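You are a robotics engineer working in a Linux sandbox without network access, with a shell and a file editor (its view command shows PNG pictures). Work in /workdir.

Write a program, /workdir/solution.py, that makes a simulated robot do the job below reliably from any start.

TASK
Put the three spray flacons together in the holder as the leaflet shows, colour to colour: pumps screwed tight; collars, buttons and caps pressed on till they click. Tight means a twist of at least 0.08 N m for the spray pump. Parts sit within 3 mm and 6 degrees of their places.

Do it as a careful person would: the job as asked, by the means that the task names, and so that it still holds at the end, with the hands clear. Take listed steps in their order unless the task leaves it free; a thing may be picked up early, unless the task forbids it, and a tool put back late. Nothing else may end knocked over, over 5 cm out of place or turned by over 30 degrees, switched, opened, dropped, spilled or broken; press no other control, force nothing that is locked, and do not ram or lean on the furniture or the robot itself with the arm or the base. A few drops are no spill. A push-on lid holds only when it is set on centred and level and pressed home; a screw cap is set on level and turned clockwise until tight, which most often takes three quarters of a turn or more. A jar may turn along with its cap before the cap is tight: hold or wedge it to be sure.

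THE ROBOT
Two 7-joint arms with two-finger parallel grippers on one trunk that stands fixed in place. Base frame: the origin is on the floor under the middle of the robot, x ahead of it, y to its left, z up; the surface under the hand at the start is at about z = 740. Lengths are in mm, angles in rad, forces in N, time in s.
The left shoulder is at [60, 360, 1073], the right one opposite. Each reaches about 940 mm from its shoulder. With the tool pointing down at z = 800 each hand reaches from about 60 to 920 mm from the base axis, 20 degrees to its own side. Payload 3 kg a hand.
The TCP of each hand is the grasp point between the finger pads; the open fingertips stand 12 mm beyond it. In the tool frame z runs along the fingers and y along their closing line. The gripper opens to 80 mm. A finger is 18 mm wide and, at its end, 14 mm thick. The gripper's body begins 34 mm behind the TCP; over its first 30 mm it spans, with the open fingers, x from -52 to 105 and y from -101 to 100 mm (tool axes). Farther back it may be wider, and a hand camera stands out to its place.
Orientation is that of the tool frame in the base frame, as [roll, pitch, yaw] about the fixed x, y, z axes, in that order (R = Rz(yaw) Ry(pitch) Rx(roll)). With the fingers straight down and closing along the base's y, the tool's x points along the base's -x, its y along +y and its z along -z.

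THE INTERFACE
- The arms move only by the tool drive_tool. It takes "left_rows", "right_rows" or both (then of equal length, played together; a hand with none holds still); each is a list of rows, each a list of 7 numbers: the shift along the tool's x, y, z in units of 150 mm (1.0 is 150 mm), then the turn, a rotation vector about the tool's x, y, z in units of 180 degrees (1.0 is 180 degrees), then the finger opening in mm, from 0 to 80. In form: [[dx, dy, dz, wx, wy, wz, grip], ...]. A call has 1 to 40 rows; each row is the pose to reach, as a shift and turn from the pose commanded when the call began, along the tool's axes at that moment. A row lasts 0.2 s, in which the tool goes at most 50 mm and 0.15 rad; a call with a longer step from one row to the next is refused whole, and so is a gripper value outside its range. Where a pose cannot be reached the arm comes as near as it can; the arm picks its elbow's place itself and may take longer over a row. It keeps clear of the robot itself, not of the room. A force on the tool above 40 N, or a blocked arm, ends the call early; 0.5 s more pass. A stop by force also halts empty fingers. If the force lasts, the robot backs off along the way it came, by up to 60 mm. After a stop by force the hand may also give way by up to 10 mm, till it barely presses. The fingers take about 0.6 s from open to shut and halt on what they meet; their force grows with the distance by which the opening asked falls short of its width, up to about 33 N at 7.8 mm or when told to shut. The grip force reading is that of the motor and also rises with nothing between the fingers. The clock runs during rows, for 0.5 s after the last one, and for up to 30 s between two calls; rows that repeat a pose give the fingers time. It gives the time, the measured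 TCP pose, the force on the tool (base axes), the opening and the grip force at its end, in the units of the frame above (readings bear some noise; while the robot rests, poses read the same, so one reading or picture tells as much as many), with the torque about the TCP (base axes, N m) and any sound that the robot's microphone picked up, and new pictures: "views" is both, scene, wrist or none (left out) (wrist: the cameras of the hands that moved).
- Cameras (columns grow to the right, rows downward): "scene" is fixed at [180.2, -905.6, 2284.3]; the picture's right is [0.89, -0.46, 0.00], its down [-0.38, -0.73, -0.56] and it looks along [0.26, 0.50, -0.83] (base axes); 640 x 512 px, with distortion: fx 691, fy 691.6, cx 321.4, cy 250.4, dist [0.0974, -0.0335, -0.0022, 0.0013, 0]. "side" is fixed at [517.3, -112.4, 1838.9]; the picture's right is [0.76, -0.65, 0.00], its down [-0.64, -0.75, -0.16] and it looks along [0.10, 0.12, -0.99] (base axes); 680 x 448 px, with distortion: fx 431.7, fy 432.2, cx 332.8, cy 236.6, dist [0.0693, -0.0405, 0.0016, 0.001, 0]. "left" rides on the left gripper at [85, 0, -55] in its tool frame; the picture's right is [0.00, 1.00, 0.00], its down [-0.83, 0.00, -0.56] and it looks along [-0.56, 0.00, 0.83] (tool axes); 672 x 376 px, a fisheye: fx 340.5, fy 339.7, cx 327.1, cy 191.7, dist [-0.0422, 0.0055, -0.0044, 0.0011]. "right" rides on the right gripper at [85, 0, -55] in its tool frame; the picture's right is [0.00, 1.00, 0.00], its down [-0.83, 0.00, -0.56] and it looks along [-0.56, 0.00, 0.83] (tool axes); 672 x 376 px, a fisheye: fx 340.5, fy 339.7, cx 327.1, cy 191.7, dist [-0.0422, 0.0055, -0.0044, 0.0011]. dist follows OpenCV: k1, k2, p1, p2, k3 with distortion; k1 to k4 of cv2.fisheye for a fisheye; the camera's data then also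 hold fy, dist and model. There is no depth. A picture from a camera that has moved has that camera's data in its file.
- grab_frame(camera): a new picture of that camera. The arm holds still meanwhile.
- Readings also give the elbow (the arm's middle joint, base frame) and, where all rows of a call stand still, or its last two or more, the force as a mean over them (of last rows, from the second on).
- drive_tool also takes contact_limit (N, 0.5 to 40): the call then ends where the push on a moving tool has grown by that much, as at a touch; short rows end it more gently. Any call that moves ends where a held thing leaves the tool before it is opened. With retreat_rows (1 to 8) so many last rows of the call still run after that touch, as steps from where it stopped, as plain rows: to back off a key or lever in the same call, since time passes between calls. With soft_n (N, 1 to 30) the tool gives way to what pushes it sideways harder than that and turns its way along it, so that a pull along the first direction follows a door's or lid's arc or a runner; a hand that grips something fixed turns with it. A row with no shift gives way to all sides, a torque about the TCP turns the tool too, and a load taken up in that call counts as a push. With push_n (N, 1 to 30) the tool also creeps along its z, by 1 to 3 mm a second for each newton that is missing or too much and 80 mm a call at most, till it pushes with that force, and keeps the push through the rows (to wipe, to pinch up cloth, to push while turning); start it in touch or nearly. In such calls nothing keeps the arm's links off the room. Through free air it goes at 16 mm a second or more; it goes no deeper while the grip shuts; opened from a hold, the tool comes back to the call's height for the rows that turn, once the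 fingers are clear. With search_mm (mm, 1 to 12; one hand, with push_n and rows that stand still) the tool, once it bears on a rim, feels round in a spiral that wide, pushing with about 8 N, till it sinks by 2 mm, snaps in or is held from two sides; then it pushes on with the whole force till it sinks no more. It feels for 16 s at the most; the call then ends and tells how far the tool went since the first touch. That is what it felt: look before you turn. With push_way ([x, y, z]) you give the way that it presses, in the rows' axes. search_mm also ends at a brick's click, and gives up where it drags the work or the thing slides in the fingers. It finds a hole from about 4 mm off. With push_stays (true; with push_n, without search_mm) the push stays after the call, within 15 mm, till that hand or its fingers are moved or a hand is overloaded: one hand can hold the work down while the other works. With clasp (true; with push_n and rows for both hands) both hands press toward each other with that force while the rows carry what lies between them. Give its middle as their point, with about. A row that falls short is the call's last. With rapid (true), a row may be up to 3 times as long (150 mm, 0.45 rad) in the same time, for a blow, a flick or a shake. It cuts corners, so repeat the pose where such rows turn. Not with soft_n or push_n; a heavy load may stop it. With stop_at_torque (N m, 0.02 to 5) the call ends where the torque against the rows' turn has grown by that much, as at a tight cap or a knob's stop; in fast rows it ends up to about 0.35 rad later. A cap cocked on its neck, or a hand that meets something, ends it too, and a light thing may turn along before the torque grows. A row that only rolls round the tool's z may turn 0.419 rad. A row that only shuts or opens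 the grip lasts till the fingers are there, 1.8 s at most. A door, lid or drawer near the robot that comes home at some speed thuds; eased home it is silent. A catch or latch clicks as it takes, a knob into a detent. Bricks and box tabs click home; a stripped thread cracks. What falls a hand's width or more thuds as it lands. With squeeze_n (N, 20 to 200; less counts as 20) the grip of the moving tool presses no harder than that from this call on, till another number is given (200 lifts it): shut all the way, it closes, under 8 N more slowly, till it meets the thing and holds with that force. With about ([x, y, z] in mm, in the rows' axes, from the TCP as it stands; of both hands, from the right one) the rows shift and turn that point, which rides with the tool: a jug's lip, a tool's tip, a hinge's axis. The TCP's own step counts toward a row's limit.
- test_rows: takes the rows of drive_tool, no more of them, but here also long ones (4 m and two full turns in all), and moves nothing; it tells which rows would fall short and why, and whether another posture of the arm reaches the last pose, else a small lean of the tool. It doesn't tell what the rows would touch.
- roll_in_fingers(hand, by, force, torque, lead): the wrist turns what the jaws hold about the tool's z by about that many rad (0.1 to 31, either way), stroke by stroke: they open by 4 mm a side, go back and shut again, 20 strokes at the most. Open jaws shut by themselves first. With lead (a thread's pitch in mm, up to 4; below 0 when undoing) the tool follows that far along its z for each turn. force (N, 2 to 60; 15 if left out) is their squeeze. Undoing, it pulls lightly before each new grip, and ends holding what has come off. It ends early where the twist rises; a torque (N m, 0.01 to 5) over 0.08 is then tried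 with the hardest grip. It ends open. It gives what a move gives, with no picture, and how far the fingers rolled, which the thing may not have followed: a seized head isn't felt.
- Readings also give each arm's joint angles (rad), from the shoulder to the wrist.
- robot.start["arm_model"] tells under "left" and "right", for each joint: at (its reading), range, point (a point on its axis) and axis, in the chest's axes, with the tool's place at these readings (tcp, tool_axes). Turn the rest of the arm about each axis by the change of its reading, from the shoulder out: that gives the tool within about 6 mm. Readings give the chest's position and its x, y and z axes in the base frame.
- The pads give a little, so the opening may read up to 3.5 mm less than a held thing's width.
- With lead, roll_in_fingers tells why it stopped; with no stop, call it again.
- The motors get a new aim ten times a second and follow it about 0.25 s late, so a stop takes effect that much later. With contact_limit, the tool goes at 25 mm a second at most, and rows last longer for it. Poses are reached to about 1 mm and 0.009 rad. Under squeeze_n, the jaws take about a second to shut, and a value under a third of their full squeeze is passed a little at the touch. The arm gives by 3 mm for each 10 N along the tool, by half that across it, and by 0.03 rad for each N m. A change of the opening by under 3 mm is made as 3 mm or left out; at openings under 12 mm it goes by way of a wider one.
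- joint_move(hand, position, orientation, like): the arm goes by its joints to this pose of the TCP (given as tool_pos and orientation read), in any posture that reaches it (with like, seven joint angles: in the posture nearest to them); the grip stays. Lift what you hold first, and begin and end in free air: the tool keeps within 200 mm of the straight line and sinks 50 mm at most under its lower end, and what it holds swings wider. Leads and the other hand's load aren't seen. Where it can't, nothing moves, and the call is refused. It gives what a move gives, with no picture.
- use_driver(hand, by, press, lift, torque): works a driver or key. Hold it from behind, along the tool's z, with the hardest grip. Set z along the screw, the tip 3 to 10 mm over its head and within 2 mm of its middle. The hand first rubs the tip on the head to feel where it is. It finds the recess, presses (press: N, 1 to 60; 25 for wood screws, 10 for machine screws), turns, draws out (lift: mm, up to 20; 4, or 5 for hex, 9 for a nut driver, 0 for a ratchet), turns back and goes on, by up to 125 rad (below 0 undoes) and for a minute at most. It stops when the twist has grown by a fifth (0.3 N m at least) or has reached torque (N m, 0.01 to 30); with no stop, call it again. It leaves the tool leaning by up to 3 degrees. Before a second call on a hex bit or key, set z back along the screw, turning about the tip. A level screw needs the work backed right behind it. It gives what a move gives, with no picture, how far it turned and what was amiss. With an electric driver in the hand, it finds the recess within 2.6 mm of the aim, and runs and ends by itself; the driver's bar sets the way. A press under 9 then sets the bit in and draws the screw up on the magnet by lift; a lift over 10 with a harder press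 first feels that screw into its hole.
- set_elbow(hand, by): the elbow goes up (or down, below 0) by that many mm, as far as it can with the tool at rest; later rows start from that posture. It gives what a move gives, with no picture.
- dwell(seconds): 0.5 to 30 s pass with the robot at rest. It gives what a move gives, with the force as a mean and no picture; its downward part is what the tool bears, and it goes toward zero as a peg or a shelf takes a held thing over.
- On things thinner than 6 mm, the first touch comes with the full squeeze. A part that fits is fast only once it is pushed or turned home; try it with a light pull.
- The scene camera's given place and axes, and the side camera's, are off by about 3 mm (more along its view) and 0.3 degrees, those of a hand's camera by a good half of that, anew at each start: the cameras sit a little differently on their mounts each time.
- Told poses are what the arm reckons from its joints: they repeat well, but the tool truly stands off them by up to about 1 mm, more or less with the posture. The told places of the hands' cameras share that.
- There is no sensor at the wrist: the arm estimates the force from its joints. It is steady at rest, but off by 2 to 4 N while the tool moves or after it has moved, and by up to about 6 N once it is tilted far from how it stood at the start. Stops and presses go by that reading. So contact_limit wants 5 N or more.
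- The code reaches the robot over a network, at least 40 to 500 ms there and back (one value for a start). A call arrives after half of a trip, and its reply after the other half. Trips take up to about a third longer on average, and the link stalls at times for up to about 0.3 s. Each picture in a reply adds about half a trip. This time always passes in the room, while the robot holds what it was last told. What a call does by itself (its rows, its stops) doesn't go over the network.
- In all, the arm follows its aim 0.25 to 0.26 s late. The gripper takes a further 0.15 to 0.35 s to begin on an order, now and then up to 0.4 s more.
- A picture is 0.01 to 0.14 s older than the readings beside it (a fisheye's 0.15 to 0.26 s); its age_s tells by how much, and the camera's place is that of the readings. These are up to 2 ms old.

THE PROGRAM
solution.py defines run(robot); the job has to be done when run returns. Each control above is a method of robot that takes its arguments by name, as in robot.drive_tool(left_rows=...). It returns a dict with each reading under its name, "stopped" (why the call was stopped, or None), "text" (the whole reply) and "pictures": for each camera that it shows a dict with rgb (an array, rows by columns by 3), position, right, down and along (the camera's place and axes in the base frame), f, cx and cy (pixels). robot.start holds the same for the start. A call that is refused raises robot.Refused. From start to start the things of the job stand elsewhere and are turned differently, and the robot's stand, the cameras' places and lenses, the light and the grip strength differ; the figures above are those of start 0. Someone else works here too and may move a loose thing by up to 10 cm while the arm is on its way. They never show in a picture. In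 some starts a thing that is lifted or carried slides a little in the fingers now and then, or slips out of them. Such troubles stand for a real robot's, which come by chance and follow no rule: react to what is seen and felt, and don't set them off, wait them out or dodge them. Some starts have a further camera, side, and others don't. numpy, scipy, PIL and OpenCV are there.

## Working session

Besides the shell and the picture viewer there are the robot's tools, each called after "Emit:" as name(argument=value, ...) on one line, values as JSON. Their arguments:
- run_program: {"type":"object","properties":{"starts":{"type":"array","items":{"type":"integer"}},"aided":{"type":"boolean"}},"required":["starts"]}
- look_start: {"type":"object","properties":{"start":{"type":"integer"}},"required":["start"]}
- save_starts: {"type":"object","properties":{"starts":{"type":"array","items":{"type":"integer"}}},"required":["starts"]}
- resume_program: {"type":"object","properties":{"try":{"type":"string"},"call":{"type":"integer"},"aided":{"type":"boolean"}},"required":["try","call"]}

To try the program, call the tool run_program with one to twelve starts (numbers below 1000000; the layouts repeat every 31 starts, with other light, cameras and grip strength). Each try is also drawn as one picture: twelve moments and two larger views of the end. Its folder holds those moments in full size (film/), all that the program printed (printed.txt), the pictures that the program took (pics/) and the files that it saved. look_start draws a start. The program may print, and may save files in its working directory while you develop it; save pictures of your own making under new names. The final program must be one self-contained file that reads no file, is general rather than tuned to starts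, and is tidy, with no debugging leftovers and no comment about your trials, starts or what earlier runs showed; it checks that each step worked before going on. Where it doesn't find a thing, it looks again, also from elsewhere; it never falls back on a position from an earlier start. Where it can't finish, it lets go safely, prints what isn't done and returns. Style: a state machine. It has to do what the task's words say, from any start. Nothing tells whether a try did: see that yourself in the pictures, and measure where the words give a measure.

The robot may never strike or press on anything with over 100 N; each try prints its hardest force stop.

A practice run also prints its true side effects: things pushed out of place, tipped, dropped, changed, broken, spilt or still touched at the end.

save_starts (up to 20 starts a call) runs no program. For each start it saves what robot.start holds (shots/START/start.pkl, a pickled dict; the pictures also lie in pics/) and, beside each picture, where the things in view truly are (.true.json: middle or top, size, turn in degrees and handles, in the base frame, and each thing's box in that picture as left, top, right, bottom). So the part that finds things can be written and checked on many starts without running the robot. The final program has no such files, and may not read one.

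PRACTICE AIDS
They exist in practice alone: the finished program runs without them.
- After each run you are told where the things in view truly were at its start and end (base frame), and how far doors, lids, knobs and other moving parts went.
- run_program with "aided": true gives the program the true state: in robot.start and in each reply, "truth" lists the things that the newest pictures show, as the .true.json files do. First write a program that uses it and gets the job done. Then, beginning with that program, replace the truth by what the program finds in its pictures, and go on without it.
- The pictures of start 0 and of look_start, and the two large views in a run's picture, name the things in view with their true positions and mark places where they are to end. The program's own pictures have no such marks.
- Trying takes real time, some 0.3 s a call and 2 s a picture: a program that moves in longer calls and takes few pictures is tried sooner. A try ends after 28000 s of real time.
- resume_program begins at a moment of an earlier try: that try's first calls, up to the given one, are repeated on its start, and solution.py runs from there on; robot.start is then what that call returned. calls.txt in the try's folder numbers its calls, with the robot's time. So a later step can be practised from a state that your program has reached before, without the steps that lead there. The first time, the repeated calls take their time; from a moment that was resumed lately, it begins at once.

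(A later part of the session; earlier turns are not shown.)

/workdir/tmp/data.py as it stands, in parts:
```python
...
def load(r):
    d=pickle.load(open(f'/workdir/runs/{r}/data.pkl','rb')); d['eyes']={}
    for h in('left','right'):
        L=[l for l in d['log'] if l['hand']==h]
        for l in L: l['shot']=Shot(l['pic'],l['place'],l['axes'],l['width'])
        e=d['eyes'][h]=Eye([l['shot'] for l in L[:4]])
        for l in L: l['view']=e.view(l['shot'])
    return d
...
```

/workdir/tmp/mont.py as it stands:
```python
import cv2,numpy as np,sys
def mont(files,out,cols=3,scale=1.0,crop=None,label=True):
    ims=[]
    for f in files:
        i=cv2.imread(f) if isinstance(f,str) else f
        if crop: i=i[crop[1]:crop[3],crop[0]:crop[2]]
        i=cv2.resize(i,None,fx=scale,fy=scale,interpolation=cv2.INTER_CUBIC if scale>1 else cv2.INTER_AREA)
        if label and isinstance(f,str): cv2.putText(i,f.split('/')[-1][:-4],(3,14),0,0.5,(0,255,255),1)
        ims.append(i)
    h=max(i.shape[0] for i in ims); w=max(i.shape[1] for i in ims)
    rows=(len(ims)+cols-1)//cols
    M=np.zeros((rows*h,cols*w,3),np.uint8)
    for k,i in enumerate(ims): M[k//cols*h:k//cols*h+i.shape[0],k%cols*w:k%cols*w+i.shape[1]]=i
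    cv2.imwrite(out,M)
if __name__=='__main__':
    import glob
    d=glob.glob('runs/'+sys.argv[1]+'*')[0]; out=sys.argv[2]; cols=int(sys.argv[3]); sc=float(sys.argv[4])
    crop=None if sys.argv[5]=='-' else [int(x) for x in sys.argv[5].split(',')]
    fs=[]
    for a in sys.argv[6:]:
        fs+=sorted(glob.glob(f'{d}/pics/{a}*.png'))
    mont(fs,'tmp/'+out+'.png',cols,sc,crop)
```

View /workdir/tmp/a.png

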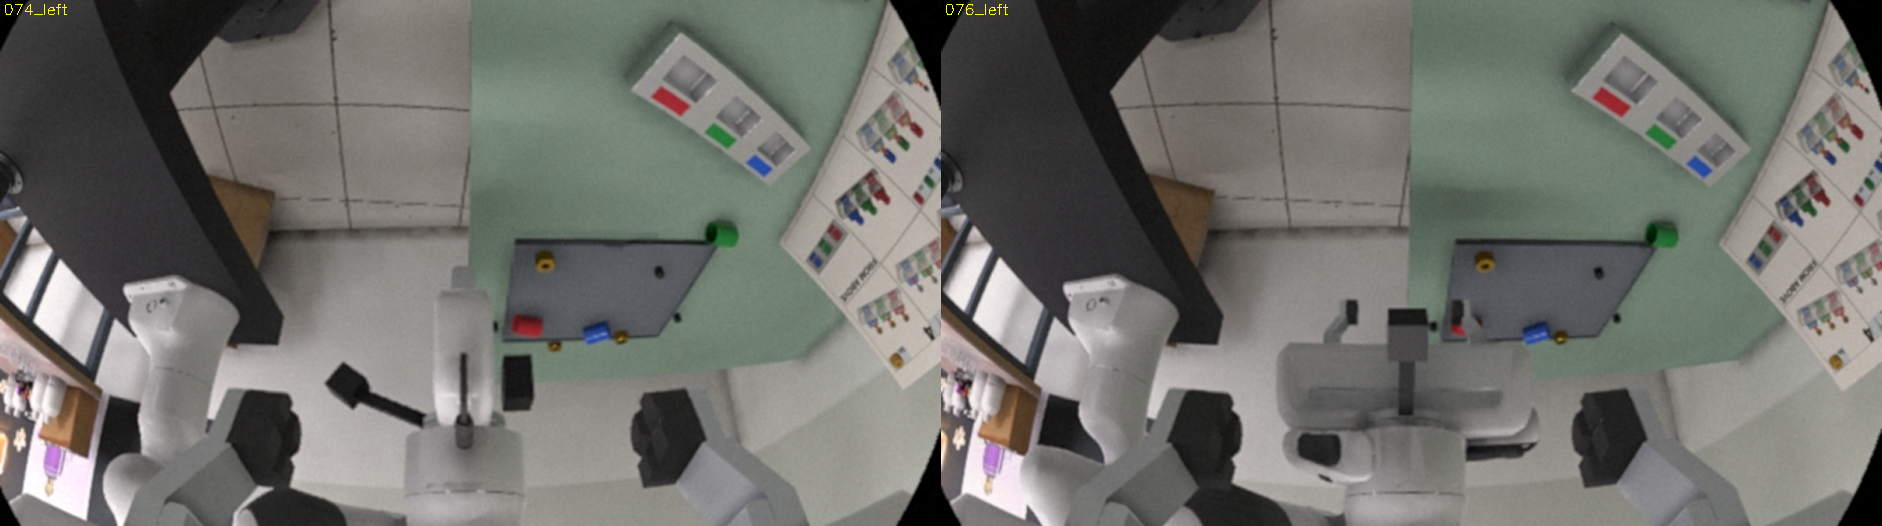

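```bash
cd /workdir && ls -la . src tmp && cat build.py && cat src/00_head.py src/10_geometry.py src/20_arm.py
```

```text
.:
total 68
drwxr-xr-x  9 agent agent  4096 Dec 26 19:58 .
drwxr-xr-x 22 root  root   4096 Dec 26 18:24 ..
-rw-r--r--  1 agent agent   264 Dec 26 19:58 build.py
drwxr-xr-x  2 agent agent  4096 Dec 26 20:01 exp
drwxr-xr-x  2 agent agent  4096 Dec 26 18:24 pics
drwxr-xr-x 22 agent agent  4096 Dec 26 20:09 runs
drwxr-xr-x 37 agent agent  4096 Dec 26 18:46 shots
-rw-r--r--  1 agent agent 21479 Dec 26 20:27 solution.py
drwxr-xr-x  2 agent agent  4096 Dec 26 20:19 src
drwxr-xr-x  3 agent agent  4096 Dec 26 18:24 start0
drwxr-xr-x  2 agent agent  4096 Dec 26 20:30 tmp

src:
total 40
drwxr-xr-x 2 agent agent  4096 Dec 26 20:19 .
drwxr-xr-x 9 agent agent  4096 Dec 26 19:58 ..
-rw-r--r-- 1 agent agent   596 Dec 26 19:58 00_head.py
-rw-r--r-- 1 agent agent  1522 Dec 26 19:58 10_geometry.py
-rw-r--r-- 1 agent agent  6710 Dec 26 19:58 20_arm.py
-rw-r--r-- 1 agent agent  2319 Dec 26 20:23 30_things.py
-rw-r--r-- 1 agent agent 10324 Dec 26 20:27 40_vision.py

tmp:
total 79492
drwxr-xr-x 2 agent agent     4096 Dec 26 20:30 .
drwxr-xr-x 9 agent agent     4096 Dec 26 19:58 ..
-rw-r--r-- 1 agent agent  1295437 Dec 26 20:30 a.png
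-rw-r--r-- 1 agent agent  3256558 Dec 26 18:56 b.png
-rw-r--r-- 1 agent agent  1429743 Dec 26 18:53 c.png
-rw-r--r-- 1 agent agent     1298 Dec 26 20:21 cal.pkl
-rw-r--r-- 1 agent agent     2785 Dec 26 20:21 calib.py
-rw-r--r-- 1 agent agent     1082 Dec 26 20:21 calib2.py
-rw-r--r-- 1 agent agent      795 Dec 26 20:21 calib3.py
-rw-r--r-- 1 agent agent     1381 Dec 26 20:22 calib4.py
-rw-r--r-- 1 agent agent 48517821 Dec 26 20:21 cams.pkl
-rw-r--r-- 1 agent agent  2898257 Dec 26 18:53 d.png
-rw-r--r-- 1 agent agent     1260 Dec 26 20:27 data.py
-rw-r--r-- 1 agent agent     1661 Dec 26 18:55 dev.py
-rw-r--r-- 1 agent agent      620 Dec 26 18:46 dump.py
-rw-r--r-- 1 agent agent  1183761 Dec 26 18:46 leaf.png
-rw-r--r-- 1 agent agent  2893231 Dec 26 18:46 m.png
-rw-r--r-- 1 agent agent  4497736 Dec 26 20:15 m_016_start6.png
-rw-r--r-- 1 agent agent  5072363 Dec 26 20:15 m_017_start25.png
-rw-r--r-- 1 agent agent  5161640 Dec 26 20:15 m_017_start3.png
-rw-r--r-- 1 agent agent  5028528 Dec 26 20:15 m_017_start9.png
-rw-r--r-- 1 agent agent     1080 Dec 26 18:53 mont.py
-rw-r--r-- 1 agent agent    21479 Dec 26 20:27 sol.py
-rw-r--r-- 1 agent agent      904 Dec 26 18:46 stat.py
-rw-r--r-- 1 agent agent      259 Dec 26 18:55 t1.py
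-rw-r--r-- 1 agent agent     2001 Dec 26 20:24 t10.py
-rw-r--r-- 1 agent agent      759 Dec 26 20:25 t11.py
-rw-r--r-- 1 agent agent     1922 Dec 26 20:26 t12.py
-rw-r--r-- 1 agent agent     1351 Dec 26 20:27 t13.py
-rw-r--r-- 1 agent agent      317 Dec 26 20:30 t14.py
-rw-r--r-- 1 agent agent      816 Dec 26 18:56 t2.py
-rw-r--r-- 1 agent agent      580 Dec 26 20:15 t3.py
-rw-r--r-- 1 agent agent      333 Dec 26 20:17 t4.py
-rw-r--r-- 1 agent agent      497 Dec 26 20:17 t5.py
-rw-r--r-- 1 agent agent     2124 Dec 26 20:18 t6.py
-rw-r--r-- 1 agent agent      660 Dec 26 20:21 t7.py
-rw-r--r-- 1 agent agent      672 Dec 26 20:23 t8.py
-rw-r--r-- 1 agent agent     2534 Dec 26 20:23 t9.py
import glob,sys
parts=[open(f).read().strip('\n') for f in sorted(glob.glob('/workdir/src/*.py'))+sys.argv[1:]]
open('/workdir/solution.py','w').write('\n\n\n'.join(parts)+'\n')
if len(sys.argv)==1: open('/workdir/tmp/sol.py','w').write('\n\n\n'.join(parts)+'\n')
"""Put three spray flacons together in their holder, in the leaflet's order.

Lengths are in mm and angles in rad. A tool pose is (x, y, z, yaw, tilt): the
jaws always close along a level line, yaw is the way the hand camera looks, and
a positive tilt lowers the camera's side of the hand.
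"""
from dataclasses import dataclass, field, replace

import cv2
import numpy as np
from scipy.spatial.transform import Rotation

DEG = np.pi / 180
UP = np.array([0.0, 0.0, 1.0])
TABLE = 740.0


class Trouble(Exception):
    """A step did not go as planned; the job looks again and goes on from there."""
# ---------------------------------------------------------------- geometry

def unit(v):
    return v / (np.linalg.norm(v, axis=-1, keepdims=True) + 1e-12)


def dot(a, b):
    return np.sum(a * b, axis=-1)


def wrap(angle, period=2 * np.pi):
    return (angle + period / 2) % period - period / 2


def heading(yaw):
    return np.stack([np.cos(yaw), np.sin(yaw), np.zeros_like(yaw, dtype=float)], -1)


def bearing(v):
    return np.arctan2(v[..., 1], v[..., 0])


def turn(rotvec):
    return Rotation.from_rotvec(rotvec).as_matrix()


def tool_axes(pose):
    """The tool's x, y and z as columns, for one pose or an array of them."""
    ahead, tilt = heading(pose[..., 3]), pose[..., 4:5]
    return np.stack([-ahead * np.cos(tilt) - UP * np.sin(tilt),
                     np.cross(UP, ahead),
                     ahead * np.sin(tilt) - UP * np.cos(tilt)], -1)


def shifted(pose, shift):
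    return pose + np.r_[shift, 0.0, 0.0]


def between(a, b, step=10.0, angle=4 * DEG):
    """Poses from a to b, both included."""
    n = max(np.linalg.norm(b[:3] - a[:3]) / step, np.abs(b[3:] - a[3:]).max() / angle, 1)
    return np.linspace(a, b, int(np.ceil(n)) + 1)


def densely(waypoints):
    return np.vstack([waypoints[:1]] + [between(a, b)[1:] for a, b in zip(waypoints, waypoints[1:])])


def grid(xs, ys, zs):
    return np.stack(np.meshgrid(xs, ys, zs, indexing='ij'), -1).reshape(-1, 3).astype(float)


def ring(radius, z, count=32):
    return radius * heading(np.arange(count) * 2 * np.pi / count) + z * UP
# ---------------------------------------------------------------- arms

UPPER_ARM, FOREARM, FOREARM_BEND = 326.6, 392.8, 12.1 * DEG
WRIST_OFFSET, TOOL_LENGTH = 88.0, 207.0
MAX_STRETCH = 709.0                 # shoulder to wrist, a little short of a straight arm
ROLL_MIDDLE, ROLL_PLAY = 45 * DEG, 150 * DEG
CAMERA = np.array([85.0, 0.0, -55.0])
FINGERTIP, FINGER_HALF_WIDTH = 12.0, 9.0
OPEN = 80.0


class Arm:
    """One arm: what it can reach, and its moves."""

    def __init__(self, robot, name):
        self.robot, self.name = robot, name
        self.side = 1 if name == 'left' else -1
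        self.shoulder = np.add(robot.start['chest position'], robot.start['arm_model'][name]['point'][1])
        self.opening = OPEN
        self.camera_shift = np.zeros(3)
        self.read(robot.start)

    def read(self, reply):
        name = self.name
        self.place = np.array(reply[name + '_tool_pos'], float)
        self.axes = Rotation.from_euler('xyz', reply[name + '_orientation']).as_matrix()
        self.force = np.array(reply[name + '_wrist_force'], float)
        self.width = reply[name + '_grip_width']
        self.joints = np.array(reply[name + '_joint angles'], float)
        self.heard = str(reply.get('heard', ''))
        self.stopped = reply['stopped']

    @property
    def pose(self):
        yaw = bearing(self.axes[:, 1]) - np.pi / 2
        return np.r_[self.place, yaw, np.arctan2(self.axes[:, 2] @ heading(yaw), -self.axes[2, 2])]

    def posture(self, poses):
        """The wrist's place, its bend and sway, and the hand's roll, with the elbow up."""
        axes = tool_axes(poses)
        along = axes[..., 2]
        flange = poses[..., :3] - TOOL_LENGTH * along - self.shoulder
        lead = heading(bearing(flange))
        for _ in range(4):
            wrist = flange - WRIST_OFFSET * lead
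            span, out = np.linalg.norm(wrist, axis=-1), heading(bearing(wrist))
            inner = np.arccos(np.minimum((FOREARM ** 2 + span ** 2 - UPPER_ARM ** 2) / (2 * FOREARM * span), 1))
            pitch = (np.arcsin(wrist[..., 2] / span) - inner - FOREARM_BEND)[..., None]
            forearm = out * np.cos(pitch) + UP * np.sin(pitch)
            lead = unit(forearm - dot(forearm, along)[..., None] * along)
        sway = np.arctan2(dot(along, np.cross(UP, out)), dot(along, out * np.sin(pitch) - UP * np.cos(pitch)))
        roll = np.arctan2(-dot(lead, axes[..., 1]), -dot(lead, axes[..., 0]))
        middle = -self.side * ROLL_MIDDLE
        return wrist + self.shoulder, np.arccos(dot(forearm, along)), sway, wrap(roll - middle) + middle

    def strain(self, poses):
        """How awkward the poses are: near 0 if easy, infinite if out of reach."""
        wrist, bend, sway, roll = self.posture(poses)
        span = np.linalg.norm(wrist - self.shoulder, axis=-1)
        roll = np.abs(roll + self.side * ROLL_MIDDLE)
        strain = (np.maximum(span - 675, 0) / 25) ** 2 + (np.maximum(0.6 - bend, 0) / 0.3) ** 2 \
            + (sway / (70 * DEG)) ** 2 + (np.maximum(roll - 70 * DEG, 0) / (90 * DEG)) ** 2
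        fine = (span < MAX_STRETCH) & (bend > 0.2) & (np.abs(sway) < 75 * DEG) & (roll < ROLL_PLAY)
        return np.where(fine, strain, np.inf)

    def drawn_in(self, pose, span=MAX_STRETCH - 2):
        """The pose, moved toward the shoulder as far as is needed to reach it."""
        for _ in range(3):
            wrist = self.posture(pose)[0] - self.shoulder
            pose = shifted(pose, -max(np.linalg.norm(wrist) - span, 0) * heading(bearing(wrist)))
        return pose

    def unwound(self, goal):
        """The goal with the yaw that the last joint can turn to from where it is."""
        now = self.pose
        swing = wrap(bearing(goal[:3] - self.shoulder) - bearing(now[:3] - self.shoulder))
        expected = now[3] + swing + self.posture(goal)[3] - self.side * self.joints[6]
        return np.r_[goal[:3], expected + wrap(goal[3] - expected), goal[4]]

    def drive(self, rows, **options):
        self.read(self.robot.drive_tool(**{self.name + '_rows': rows}, **options))

    def rows(self, poses):
        shifts = (poses[:, :3] - self.place) @ self.axes / 150
        turns = Rotation.from_matrix(self.axes.T @ tool_axes(poses)).as_rotvec() / np.pi
        return np.c_[shifts, turns, np.full(len(poses), self.opening)].tolist()

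    def follow(self, waypoints, step=42.0, **options):
        """Go through the waypoints, gently at both ends. True if nothing stopped the hand."""
        path = densely(np.vstack([self.pose, waypoints]))
        moves = np.diff(path, axis=0)
        effort = np.r_[0, np.cumsum(np.maximum(np.linalg.norm(moves[:, :3], axis=1) / step,
                                               np.linalg.norm(moves[:, 3:], axis=1) / 0.13) + 1e-9)]
        easing = [0.3, 0.7] if effort[-1] > 0.4 else []
        strides = np.array(easing + [1.0] * max(int(np.ceil(effort[-1])) - 1, 1) + easing[::-1])
        marks = np.cumsum(strides) / strides.sum() * effort[-1]
        poses = np.stack([np.interp(marks, effort, column) for column in path.T], -1)
        for stretch in np.array_split(poses, int(np.ceil(len(poses) / 22))):
            self.drive(self.rows(np.vstack([stretch, stretch[-1]])), **options)
            if self.stopped:
                return False
        return True

    def miss(self, goal):
        return np.linalg.norm(goal[:3] - self.place), np.abs(wrap(goal[3:] - self.pose[3:])).max()

    def near(self, goal):
        """The goal with its yaw counted from the present one."""
        yaw = self.pose[3]
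        return np.r_[goal[:3], yaw + wrap(goal[3] - yaw), goal[4]]

    def move(self, goal, step=42.0, within=3.0, **options):
        """A straight move through free air, corrected until the tool is that near the goal."""
        for _ in range(4):
            if not self.follow([self.near(goal)], step, **options):
                raise Trouble(f'the {self.name} hand was stopped: {self.stopped}')
            distance, angle = self.miss(goal)
            if distance < within and angle < 0.02:
                return
        if distance > 3.0 or angle > 0.03:
            raise Trouble(f'the {self.name} hand did not get where it was sent')

    def grip(self, opening, **options):
        self.opening = float(np.clip(opening, 0, OPEN))
        self.drive([[0.0] * 6 + [self.opening]], **options)

    def park(self):
        """Fold away high on the arm's own side, in a known posture."""
        self.read(self.robot.joint_move(hand=self.name, position=[400.0, self.side * 490.0, 1060.0],
                                        orientation=[np.pi, 0.0, np.pi],
                                        like=[-0.36, -0.45, 0.0, 2.55, 0.0, 1.05, -0.36]))
```

```bash
cd /workdir && cat src/30_things.py src/40_vision.py && cat tmp/data.py
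```

```text
# ---------------------------------------------------------------- things

@dataclass(eq=False)
class Solid:
    """A box or an upright cylinder in a thing's own frame."""
    size: tuple
    middle: tuple = (0, 0, 0)
    round: bool = False
    paint: str = ''                 # what its outline is told by: a colour, 'own' or '' for none
    bevel: float = 0.0

    def __post_init__(self):
        self.half, self.middle = np.array(self.size) / 2, np.array(self.middle, float)
        if self.round:
            radius, height = self.half[0], self.half[2]
            cuts = [(self.bevel, 0), (0, self.bevel)] if self.bevel else [(0, 0)]
            corners = [ring(radius - a, end * (height - b)) for a, b in cuts for end in (-1, 1)]
        else:
            cuts = self.bevel * (1 - np.eye(3)) if self.bevel else [0]
            corners = [grid(*[(-h, h) for h in self.half - cut]) for cut in cuts]
        self.corners = np.vstack(corners) + self.middle


def box(x, y, low, high, at=(0, 0), **options):
    return Solid((x, y, high - low), (*at, (low + high) / 2), **options)


def cylinder(width, low, high, **options):
    return box(width, width, low, high, round=True, **options)


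@dataclass(eq=False)
class Thing:
    name: str
    colour: str
    solids: list
    centre: np.ndarray
    axes: np.ndarray
    score: float = 0.0              # how well the last pictures bore its outline out, from 0 to 1
    sight: int = 0                  # at how many points they could

    def placed(self, points):
        return self.centre + points @ self.axes.T

    def local(self, points):
        return (points - self.centre) @ self.axes

    def corners(self):
        return self.placed(np.vstack([solid.corners for solid in self.solids]))


OPEN_PADS = [box(14.6, 10.8, -6.4, 10.4, at=(0, side * 44.85), paint='own') for side in (-1, 1)]
FINGER_FLANKS = grid(np.arange(-5, 6), (-56, -55, -54, 54, 55, 56), [-13])


def hand_solids(opening):
    """The fingers and the palm, in the tool's frame."""
    fingers = [box(width, thickness, low, high, at=(0, side * (opening / 2 + out + thickness / 2)))
               for side in (-1, 1) for width, thickness, out, low, high
               in ((18, 15, -0.5, -7, 12), (20, 18, 7, -16, -5), (22, 16, 12, -34, -14))]
    return fingers + [box(64, 204, -100, -34)]
# ---------------------------------------------------------------- pictures

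class View:
    """A hand camera's picture, with the camera's place and what of the hand is in the way."""

    def __init__(self, picture, origin, axes, gains=1.0, screens=()):
        self.origin, self.axes, self.screens = origin, axes, screens
        self.focal = np.array([picture['f'], picture['fy']])
        self.middle = np.array([picture['cx'], picture['cy']])
        self.lens = np.r_[picture['dist'][:4][::-1], 1.0]
        self.rgb = (picture['rgb'] * gains).astype(np.float32)
        self.size = np.array(self.rgb.shape[1::-1])
        self.fields = {}

    def pixels(self, points):
        local = (points - self.origin) @ self.axes
        aside = np.linalg.norm(local[..., :2], axis=-1, keepdims=True) + 1e-9
        angle = np.minimum(np.arctan2(aside, local[..., 2:]), 1.4)
        return self.middle + self.focal * local[..., :2] / aside * angle * np.polyval(self.lens, angle ** 2)

    def frames(self, pixels, margin=3):
        inside = np.all((pixels > margin) & (pixels < self.size - 1 - margin), axis=-1)
        return inside & (np.linalg.norm(pixels - self.middle, axis=-1) < 335 - margin)

    def field(self, colour):
        """An image that is higher on things of that colour than round them, by 1 where it is plain."""
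        if colour not in self.fields:
            smooth = cv2.GaussianBlur(self.rgb, (0, 0), 0.8)
            total = smooth.sum(-1) + 12
            r, g, b = np.moveaxis(smooth, -1, 0) / total
            if colour == 'black':
                image = -np.log(total) / 0.4
            elif colour == 'white':
                image = np.log(total) / 0.3 - (np.maximum(np.maximum(r, g), b) - np.minimum(np.minimum(r, g), b)) / 0.2
            elif colour == 'grey':
                image = np.clip((0.012 + b - g) / 0.04 + 0.25, 0, 1)
            else:
                excess = {'red': r - np.maximum(g, b) - np.maximum(g - b, 0), 'green': g - np.maximum(r, b),
                          'blue': b - np.maximum(r, g), 'gold': np.minimum(r, g) - b - 0.04}[colour]
                image = np.clip((excess - 0.045) / 0.06, 0, 1)
            self.fields[colour] = image
        return self.fields[colour]

    def outline(self, thing, solid, spacing=4.0):
        """Points round the silhouette of one of a thing's solids, and their outward normals in the picture."""
        corners = thing.placed(solid.corners)
        nearest = solid.middle + np.clip(thing.local(self.origin) - solid.middle, -solid.half, solid.half)
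        rays, toward = unit(corners - self.origin), unit(thing.placed(nearest) - self.origin)
        across = unit(np.cross(self.axes[:, 1], toward))
        flat = rays @ np.c_[across, np.cross(toward, across)] / np.maximum(rays @ toward, 1e-3)[:, None]
        hull = cv2.convexHull(np.float32(1000 * flat), returnPoints=False)[:, 0]
        hull = np.r_[hull, hull[0]]
        run = np.r_[0, np.cumsum(np.linalg.norm(np.diff(rays[hull], axis=0), axis=1))] * self.focal[0] + 1e-9
        count = int(np.clip(run[-1] / spacing, 20, 140))
        marks = (np.arange(count) + 0.5) * run[-1] / count + np.array([[0.0], [-0.7], [0.7]])
        points = np.stack([np.interp(marks % run[-1], run, column) for column in corners[hull].T], -1)
        before, after = self.pixels(points[1:])
        return points[0], unit(after - before)[:, ::-1] * [1, -1]

    def edges(self, pixels, normals, colour, reach):
        """How far out along each normal the colour ends, and how plainly."""
        steps = np.arange(-reach - 2, reach + 2.01, 0.5)
        spots = pixels[:, None] + steps[:, None] * normals[:, None]
        beside = normals[:, None, ::-1] * [1, -1]
        rgb = sum(sample(self.rgb, spots + side * beside) for side in (-1, 0, 1))
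        slope = np.linalg.norm(rgb[:, 6:-2] - rgb[:, 2:-6], axis=-1)
        if colour == 'any':
            contrast = np.clip(slope / np.linalg.norm(rgb[:, 4:-4], axis=-1) / 0.15, 0, 1)
        else:
            level = sample(self.field(colour), spots)
            contrast = np.clip(level[:, :-8] - level[:, 8:], 0, 1)
        steps, each = steps[4:-4], np.arange(len(pixels))
        merit = np.sqrt(slope) * contrast * np.exp(-0.5 * (steps / reach) ** 2)
        best = np.clip(merit.argmax(1), 1, len(steps) - 2)
        for _ in range(2):
            best = np.clip(best + slope[each[:, None], best[:, None] + [-1, 0, 1]].argmax(1) - 1, 1, len(steps) - 2)
        low, peak, high = (slope[each, best + k] for k in (-1, 0, 1))
        nudge = np.clip((high - low) / np.maximum(2 * peak - low - high, 1e-3) / 2, -1, 1)
        return steps[best] + nudge / 2, contrast[each, best]


def sample(image, pixels):
    pixels = np.float32(pixels)
    return cv2.remap(image, pixels[..., 0], pixels[..., 1], cv2.INTER_LINEAR, borderMode=cv2.BORDER_REPLICATE)


class Screens:
    """The solids of some things, set out for asking which lines of sight they cut."""

    def __init__(self, pairs):
        pairs = [(thing, solid) for thing, solid in pairs if solid.half[2] > 0]
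        self.middles = np.reshape([thing.placed(solid.middle) for thing, solid in pairs], (-1, 3))
        self.axes = np.reshape([thing.axes for thing, _ in pairs], (-1, 3, 3))
        self.halves = np.reshape([solid.half for _, solid in pairs], (-1, 1, 3))
        self.round = np.array([solid.round for _, solid in pairs], bool)[:, None]

    def cut(self, origin, points, beyond=-1.5):
        """Whether a solid lies on the line from the origin to each point, or that far beyond it."""
        start = (origin - self.middles)[:, None] @ self.axes
        way = unit(points - origin) @ self.axes + 1e-9
        ends = np.sort(np.stack([(side * self.halves - start) / way for side in (-1, 1)]), axis=0)
        enter, leave = ends[0].max(-1), ends[1].min(-1)
        slope = dot(way[..., :2], way[..., :2])
        nearest = -dot(start[..., :2], way[..., :2]) / slope
        slack = nearest ** 2 - (dot(start[..., :2], start[..., :2]) - self.halves[..., 0] ** 2) / slope
        chord = np.sign(slack) * np.sqrt(np.abs(slack))
        enter = np.where(self.round, np.maximum(enter, nearest - chord), enter)
        leave = np.where(self.round, np.minimum(leave, nearest + chord), leave)
        return np.any((enter < leave) & (leave > 0) & (enter < np.linalg.norm(points - origin, axis=1) + beyond), axis=0)


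def solids_of(things):
    return [(thing, solid) for thing in things for solid in thing.solids]


def outline_gaps(thing, view, screens, reach):
    """Along the thing's visible outline: the points, px per mm across it, the gaps to the edges seen, their weights."""
    found = [np.zeros((0, 8))]
    for solid in thing.solids:
        if not solid.paint:
            continue
        points, normals = view.outline(thing, solid)
        pixels = view.pixels(points)
        alike = Screens([(thing, other) for other in thing.solids if other is not solid and other.paint == solid.paint])
        seen = view.frames(pixels) & ~screens.cut(view.origin, points) & ~alike.cut(view.origin, points, 1e3)
        if seen.any():
            points, normals, pixels = points[seen], normals[seen], pixels[seen]
            gaps, weights = view.edges(pixels, normals, thing.colour if solid.paint == 'own' else solid.paint, reach)
            rates = dot(view.pixels(points[:, None] + np.eye(3) / 10) - pixels[:, None], normals[:, None]) * 10
            found.append(np.c_[points, rates, gaps, weights])
    return np.vstack(found)


def fitted(thing, views, play, others=(), reaches=(8, 4, 2, 2), frame=np.eye(3)):
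    """The thing, shifted and turned until its outline lies on the edges in the views.

    play tells how far off it may be: three shifts and three turns, in the axes of frame.
    """
    screens = [Screens(solids_of([*others, *view.screens])) for view in views]
    play, total = np.array(play, float), np.zeros(6)
    for reach in reaches:
        found = np.vstack([outline_gaps(thing, view, screen, reach) for view, screen in zip(views, screens)])
        if len(found) < 8:
            return replace(thing, score=0.0, sight=0)
        points, rates, gaps, weights = found[:, :3], found[:, 3:6], found[:, 6], found[:, 7]
        effect = np.c_[rates @ frame, np.cross(points - thing.centre, rates) @ frame] * play
        step = np.zeros(6)
        for tolerance in reach * np.array([0.8, 0.5, 0.35, 0.3]):
            trust = weights / (1 + ((gaps - effect @ step) / tolerance) ** 2) ** 2 / tolerance ** 2 / 4
            step = np.linalg.solve(effect.T * trust @ effect + np.eye(6), effect.T * trust @ gaps - total)
        total += step
        thing = replace(thing, centre=thing.centre + frame @ (step * play)[:3],
                        axes=turn(frame @ (step * play)[3:]) @ thing.axes)
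    return replace(thing, score=np.mean(weights * np.exp(-((gaps - effect @ step) / 1.5) ** 2)), sight=len(gaps))



@dataclass
class Shot:
    """A picture as it came, and the hand's readings at the time."""
    picture: dict
    place: np.ndarray
    axes: np.ndarray
    width: float

    def camera_axes(self):
        """In the tool's frame."""
        return self.axes.T @ np.array([self.picture[key] for key in ('right', 'down', 'along')]).T


class Eye:
    """A hand camera. Its true seat and its colour cast are found from the fingers in its pictures."""

    def __init__(self, shots):
        self.offset = np.mean([shot.picture['position'] - shot.place - shot.axes @ CAMERA for shot in shots], axis=0)
        views = [View(shot.picture, CAMERA, shot.camera_axes()) for shot in shots]
        pads = Thing('pads', 'black', OPEN_PADS, np.zeros(3), np.eye(3))
        pads = fitted(pads, views, [3, 3, 3, 0.003, 0.003, 0.003], reaches=(16, 10, 6, 3, 2))
        self.trusted = pads.score > 0.45
        self.shift, self.twist = pads.local(CAMERA) - CAMERA, pads.axes.T
        grey = np.median([sample(view.rgb, view.pixels(pads.placed(FINGER_FLANKS))[None]) for view in views], axis=(0, 1, 2))
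        self.gains = grey.mean() / grey

    def view(self, shot):
        hand = Thing('hand', '', hand_solids(shot.width), shot.place, shot.axes)
        return View(shot.picture, shot.picture['position'] - self.offset + shot.axes @ self.shift,
                    shot.axes @ self.twist @ shot.camera_axes(), self.gains, [hand])
import pickle,numpy as np,cv2,sys,glob
sys.path.insert(0,'/workdir/tmp')
from sol import *
from mont import mont
np.set_printoptions(precision=2,suppress=True,linewidth=200)
RUNS=['016_start6','017_start9','017_start25','017_start3']
def load(r):
    d=pickle.load(open(f'/workdir/runs/{r}/data.pkl','rb')); d['eyes']={}
    for h in('left','right'):
        L=[l for l in d['log'] if l['hand']==h]
        for l in L: l['shot']=Shot(l['pic'],l['place'],l['axes'],l['width'])
        e=d['eyes'][h]=Eye([l['shot'] for l in L[:4]])
        for l in L: l['view']=e.view(l['shot'])
    return d
def crop(v,P,half=50,S=5,things=(),gain=1.3,allsolids=False):
    c=v.pixels(np.array(P,float)).round().astype(int); o=c-half
    M=np.array([[S,0,-o[0]*S+(S-1)/2],[0,S,-o[1]*S+(S-1)/2]],float)
    im=cv2.warpAffine(np.clip(v.rgb[:,:,::-1]*gain,0,255).astype(np.uint8),M,(2*half*S,2*half*S),flags=cv2.INTER_CUBIC)
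    draw(im,v,things,M,allsolids); return im
def draw(im,v,things,M=np.eye(3)[:2],allsolids=False,col=(0,255,255),r=1):
    for t in things:
        for b in t.solids:
            if not(b.paint or allsolids): continue
            P,n=v.outline(t,b,2.5)
            for u in v.pixels(P): cv2.circle(im,tuple((M@np.r_[u,1]).round().astype(int)),r,col,-1)
```

```bash
cd /workdir && cat tmp/dump.py tmp/mont.py exp/c1.py && python tmp/dump.py 3 | head -50 && ls shots/3 shots/3/pics && python -c "
import json;d=json.load(open('shots/3/pics/'+[f for f in __import__('os').listdir('shots/3/pics') if 'scene.true' in f][0]));print(json.dumps(d)[:1800])"
```

```text
import json,glob,sys,pickle
for s in sys.argv[1:]:
    th={}
    for f in glob.glob(f'shots/{s}/pics/*.true.json'):
        for t in json.load(open(f))['things']:
            th[(t['name'],tuple(t['centre']))]=t
    d=pickle.load(open(f'shots/{s}/start.pkl','rb'))
    print('==',s,list(d['pictures']),d['left_tool_pos'],d['right_tool_pos'],d['chest position'])
    for k in sorted(th):
        t=th[k]; print('  ',t['name'],[int(x) for x in t['centre']],[int(x) for x in t['size']],t['yaw'],t['tilt'],t['foot_top_z'],{a:b for a,b in t.items() if a not in('name','centre','size','yaw','tilt','foot_top_z','box')} or '')
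import cv2,numpy as np,sys
def mont(files,out,cols=3,scale=1.0,crop=None,label=True):
    ims=[]
    for f in files:
        i=cv2.imread(f) if isinstance(f,str) else f
        if crop: i=i[crop[1]:crop[3],crop[0]:crop[2]]
        i=cv2.resize(i,None,fx=scale,fy=scale,interpolation=cv2.INTER_CUBIC if scale>1 else cv2.INTER_AREA)
        if label and isinstance(f,str): cv2.putText(i,f.split('/')[-1][:-4],(3,14),0,0.5,(0,255,255),1)
        ims.append(i)
    h=max(i.shape[0] for i in ims); w=max(i.shape[1] for i in ims)
    rows=(len(ims)+cols-1)//cols
    M=np.zeros((rows*h,cols*w,3),np.uint8)
    for k,i in enumerate(ims): M[k//cols*h:k//cols*h+i.shape[0],k%cols*w:k%cols*w+i.shape[1]]=i
    cv2.imwrite(out,M)
if __name__=='__main__':
    import glob
    d=glob.glob('runs/'+sys.argv[1]+'*')[0]; out=sys.argv[2]; cols=int(sys.argv[3]); sc=float(sys.argv[4])
    crop=None if sys.argv[5]=='-' else [int(x) for x in sys.argv[5].split(',')]
    fs=[]
    for a in sys.argv[6:]:
        fs+=sorted(glob.glob(f'{d}/pics/{a}*.png'))
    mont(fs,'tmp/'+out+'.png',cols,sc,crop)
import pickle, time
def view_pose(arm,target,dist,yaw,tilt):
    q=np.r_[0,0,0,yaw,tilt]; R=tool_axes(q)
    q[:3]=np.array(target)-R@np.array([-0.5592,0,0.829])*dist-R@CAMERA
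    return q
def run(robot):
    np.set_printoptions(precision=2,suppress=True,linewidth=200)
    arms=[Arm(robot,n) for n in('left','right')]; truth=robot.start['truth']; log=[]
    def go(arm,q,tag,z=900):
        if not np.isfinite(arm.strain(q)): q=arm.drawn_in(q)
        if not np.isfinite(arm.strain(q)): print('skip',tag,q); return
        q=arm.unwound(q); a=arm.pose
        if np.linalg.norm(a[:2]-q[:2])<70 and abs(a[3]-q[3])<0.1: z=0
        z=max(z,a[2],q[2])
        ok=arm.follow([np.r_[a[:2],z,a[3:]],np.r_[q[:2],z,q[3:]],q])
        m=arm.miss(q); w,bend,sway,roll=arm.posture(q)
        if not ok or m[0]>3 or m[1]>0.03: print('MISS',tag,m,arm.stopped,q,arm.joints)
        o=robot.grab_frame(camera=arm.name)
        log.append(dict(tag=tag,hand=arm.name,goal=q,place=arm.place,axes=arm.axes,joints=arm.joints,width=arm.width,pred=(bend,sway,roll),miss=m,pic=o['pictures'][arm.name]))
    for a in arms: a.park(); print(a.joints)
    H=[t for t in truth if t['name']=='flacon holder'][0]['centre']
    for a in arms:
        for x,y,tilt in((520,430,-5),(720,430,-15),(720,130,-15),(520,130,-5)):
            go(a,np.array([x,a.side*y,1030,0,tilt*DEG]),'survey')
        c=np.array([H[0],H[1],766.]); c=a.drawn_in(np.r_[c[:2],870,0,0],690)[:3]; az=bearing(c-a.shoulder)
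        for r in(100,10,-80,-170):
            go(a,np.r_[c,az+a.side*r*DEG,0],'holder')
        seen=set()
        for t in truth:
            kind=t['name'].split()[-1]; c=np.array(t['centre'])
            if kind=='holder' or (kind in('flacon','pump'))!=(a.side>0): continue
            if kind in seen and kind!='cap' and t['tilt']==0: continue
            seen.add(kind)
            if kind=='pump': c[2]=820
            az=bearing(c-a.shoulder); far=np.linalg.norm((c-a.shoulder)[:2])
            tilt=np.clip((far-770)/3,0,30)*DEG
            for s in(-30,30):
                q=np.r_[c+[0,0,max(10,{'flacon':17}.get(kind,0))],az,tilt]; R=tool_axes(q)
                go(a,shifted(q,45*UP-30*R[:,2]+s*R[:,1]),t['name'])
        a.follow([np.r_[a.pose[:2],950,a.pose[3:]]]); a.park()
    pickle.dump(dict(log=log,truth=truth),open('data.pkl','wb'))
== 3 ['scene', 'right', 'left', 'side'] [608.2, 209.6, 1040.5] [580.6, -225.6, 1035.8] [-0.0, -0.0, 1073.2]
   black push button [697, -473, 747] [13, 13, 14] -35.0 90 [739.0, 754.0] 
   black push button [746, -347, 753] [13, 13, 14] 165.0 0 [746.0, 759.0] 
   black push button [782, -469, 747] [13, 13, 14] 169.0 0 [740.0, 753.0] 
   blue flacon [771, 306, 783] [46, 30, 75] 16.0 0 [746.0, 821.0] 
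   blue flacon cap [824, -274, 761] [30, 30, 38] -99.0 90 [746.0, 776.0] 
   flacon holder [775, 11, 753] [230, 72, 26] 94.0 0 [740.0, 766.0] 
   gold collar [773, -179, 748] [24, 24, 16] 17.0 0 [740.0, 756.0] 
   gold collar [811, -326, 754] [24, 24, 16] -146.0 0 [746.0, 762.0] 
   gold collar [908, -176, 748] [24, 24, 16] 154.0 0 [740.0, 756.0] 
   green flacon [770, 410, 783] [46, 30, 75] 3.0 0 [746.0, 821.0] 
   green flacon cap [642, -395, 761] [30, 30, 38] 154.0 90 [746.0, 776.0] 
   red flacon [698, 337, 783] [46, 30, 75] -176.0 0 [746.0, 821.0] 
   red flacon cap [798, -408, 761] [30, 30, 38] 98.0 90 [746.0, 776.0] 
   spray pump [853, 239, 790] [20, 20, 78] -93.0 0 [751.0, 829.0] 
   spray pump [857, 309, 790] [20, 20, 78] -93.0 0 [751.0, 829.0] 
   spray pump [861, 378, 790] [20, 20, 78] -93.0 0 [751.0, 829.0] 
shots/3:
pics
start.pkl

shots/3/pics:
000_left.json
000_left.png
000_left.true.json
000_right.json
000_right.png
000_right.true.json
000_scene.json
000_scene.png
000_scene.true.json
000_side.json
000_side.png
000_side.true.json
{"time_s": 0.0, "things": [{"name": "flacon holder", "centre": [775.0, 11.0, 753.0], "size": [230.0, 72.0, 26.0], "yaw": 94.0, "tilt": 0, "foot_top_z": [740.0, 766.0], "box": [287, 190, 343, 277]}, {"name": "red flacon", "centre": [698.0, 337.0, 783.0], "size": [46.0, 30.0, 75.0], "yaw": -176.0, "tilt": 0, "foot_top_z": [746.0, 821.0], "box": [249, 123, 270, 149]}, {"name": "green flacon", "centre": [770.0, 410.0, 783.0], "size": [46.0, 30.0, 75.0], "yaw": 3.0, "tilt": 0, "foot_top_z": [746.0, 821.0], "box": [270, 100, 289, 126]}, {"name": "blue flacon", "centre": [771.0, 306.0, 783.0], "size": [46.0, 30.0, 75.0], "yaw": 16.0, "tilt": 0, "foot_top_z": [746.0, 821.0], "box": [277, 126, 297, 154]}, {"name": "spray pump", "centre":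 [861.0, 378.0, 790.0], "size": [20.0, 20.0, 78.0], "yaw": -93.0, "tilt": 0, "foot_top_z": [751.0, 829.0], "box": [309, 101, 317, 111]}, {"name": "gold collar", "centre": [773.0, -179.0, 748.0], "size": [24.0, 24.0, 16.0], "yaw": 17.0, "tilt": 0, "foot_top_z": [740.0, 756.0], "box": [327, 295, 337, 307]}, {"name": "black push button", "centre": [746.0, -347.0, 753.0], "size": [13.0, 13.0, 14.0], "yaw": 165.0, "tilt": 0, "foot_top_z": [746.0, 759.0], "box": [337, 371, 343, 378]}, {"name": "red flacon cap", "centre": [798.0, -408.0, 761.0], "size": [30.0, 30.0, 38.0], "yaw": 98.0, "tilt": 90, "foot_top_z": [746.0, 776.0], "box": [363, 385, 383, 409]}, {"name": "spray pump", "centre": [857.0, 309.0, 790.0], "size": [20.0, 20.0, 78.0], "yaw": -93.0, "tilt": 0, "foot_top_z": [751.0, 829.0], "box": [314, 119, 321, 129]}, {"name": "gold collar", "centre": [908.0, -176.0, 748.0], "size": [24.0, 24.0, 16.0], "yaw": 154.0, "tilt": 0, "foot_top_z": [740.0, 756.0], "box": [382, 281, 393, 292]}, {"name": "black push button", "centre": [782.0, -469.0, 747.0], 
```

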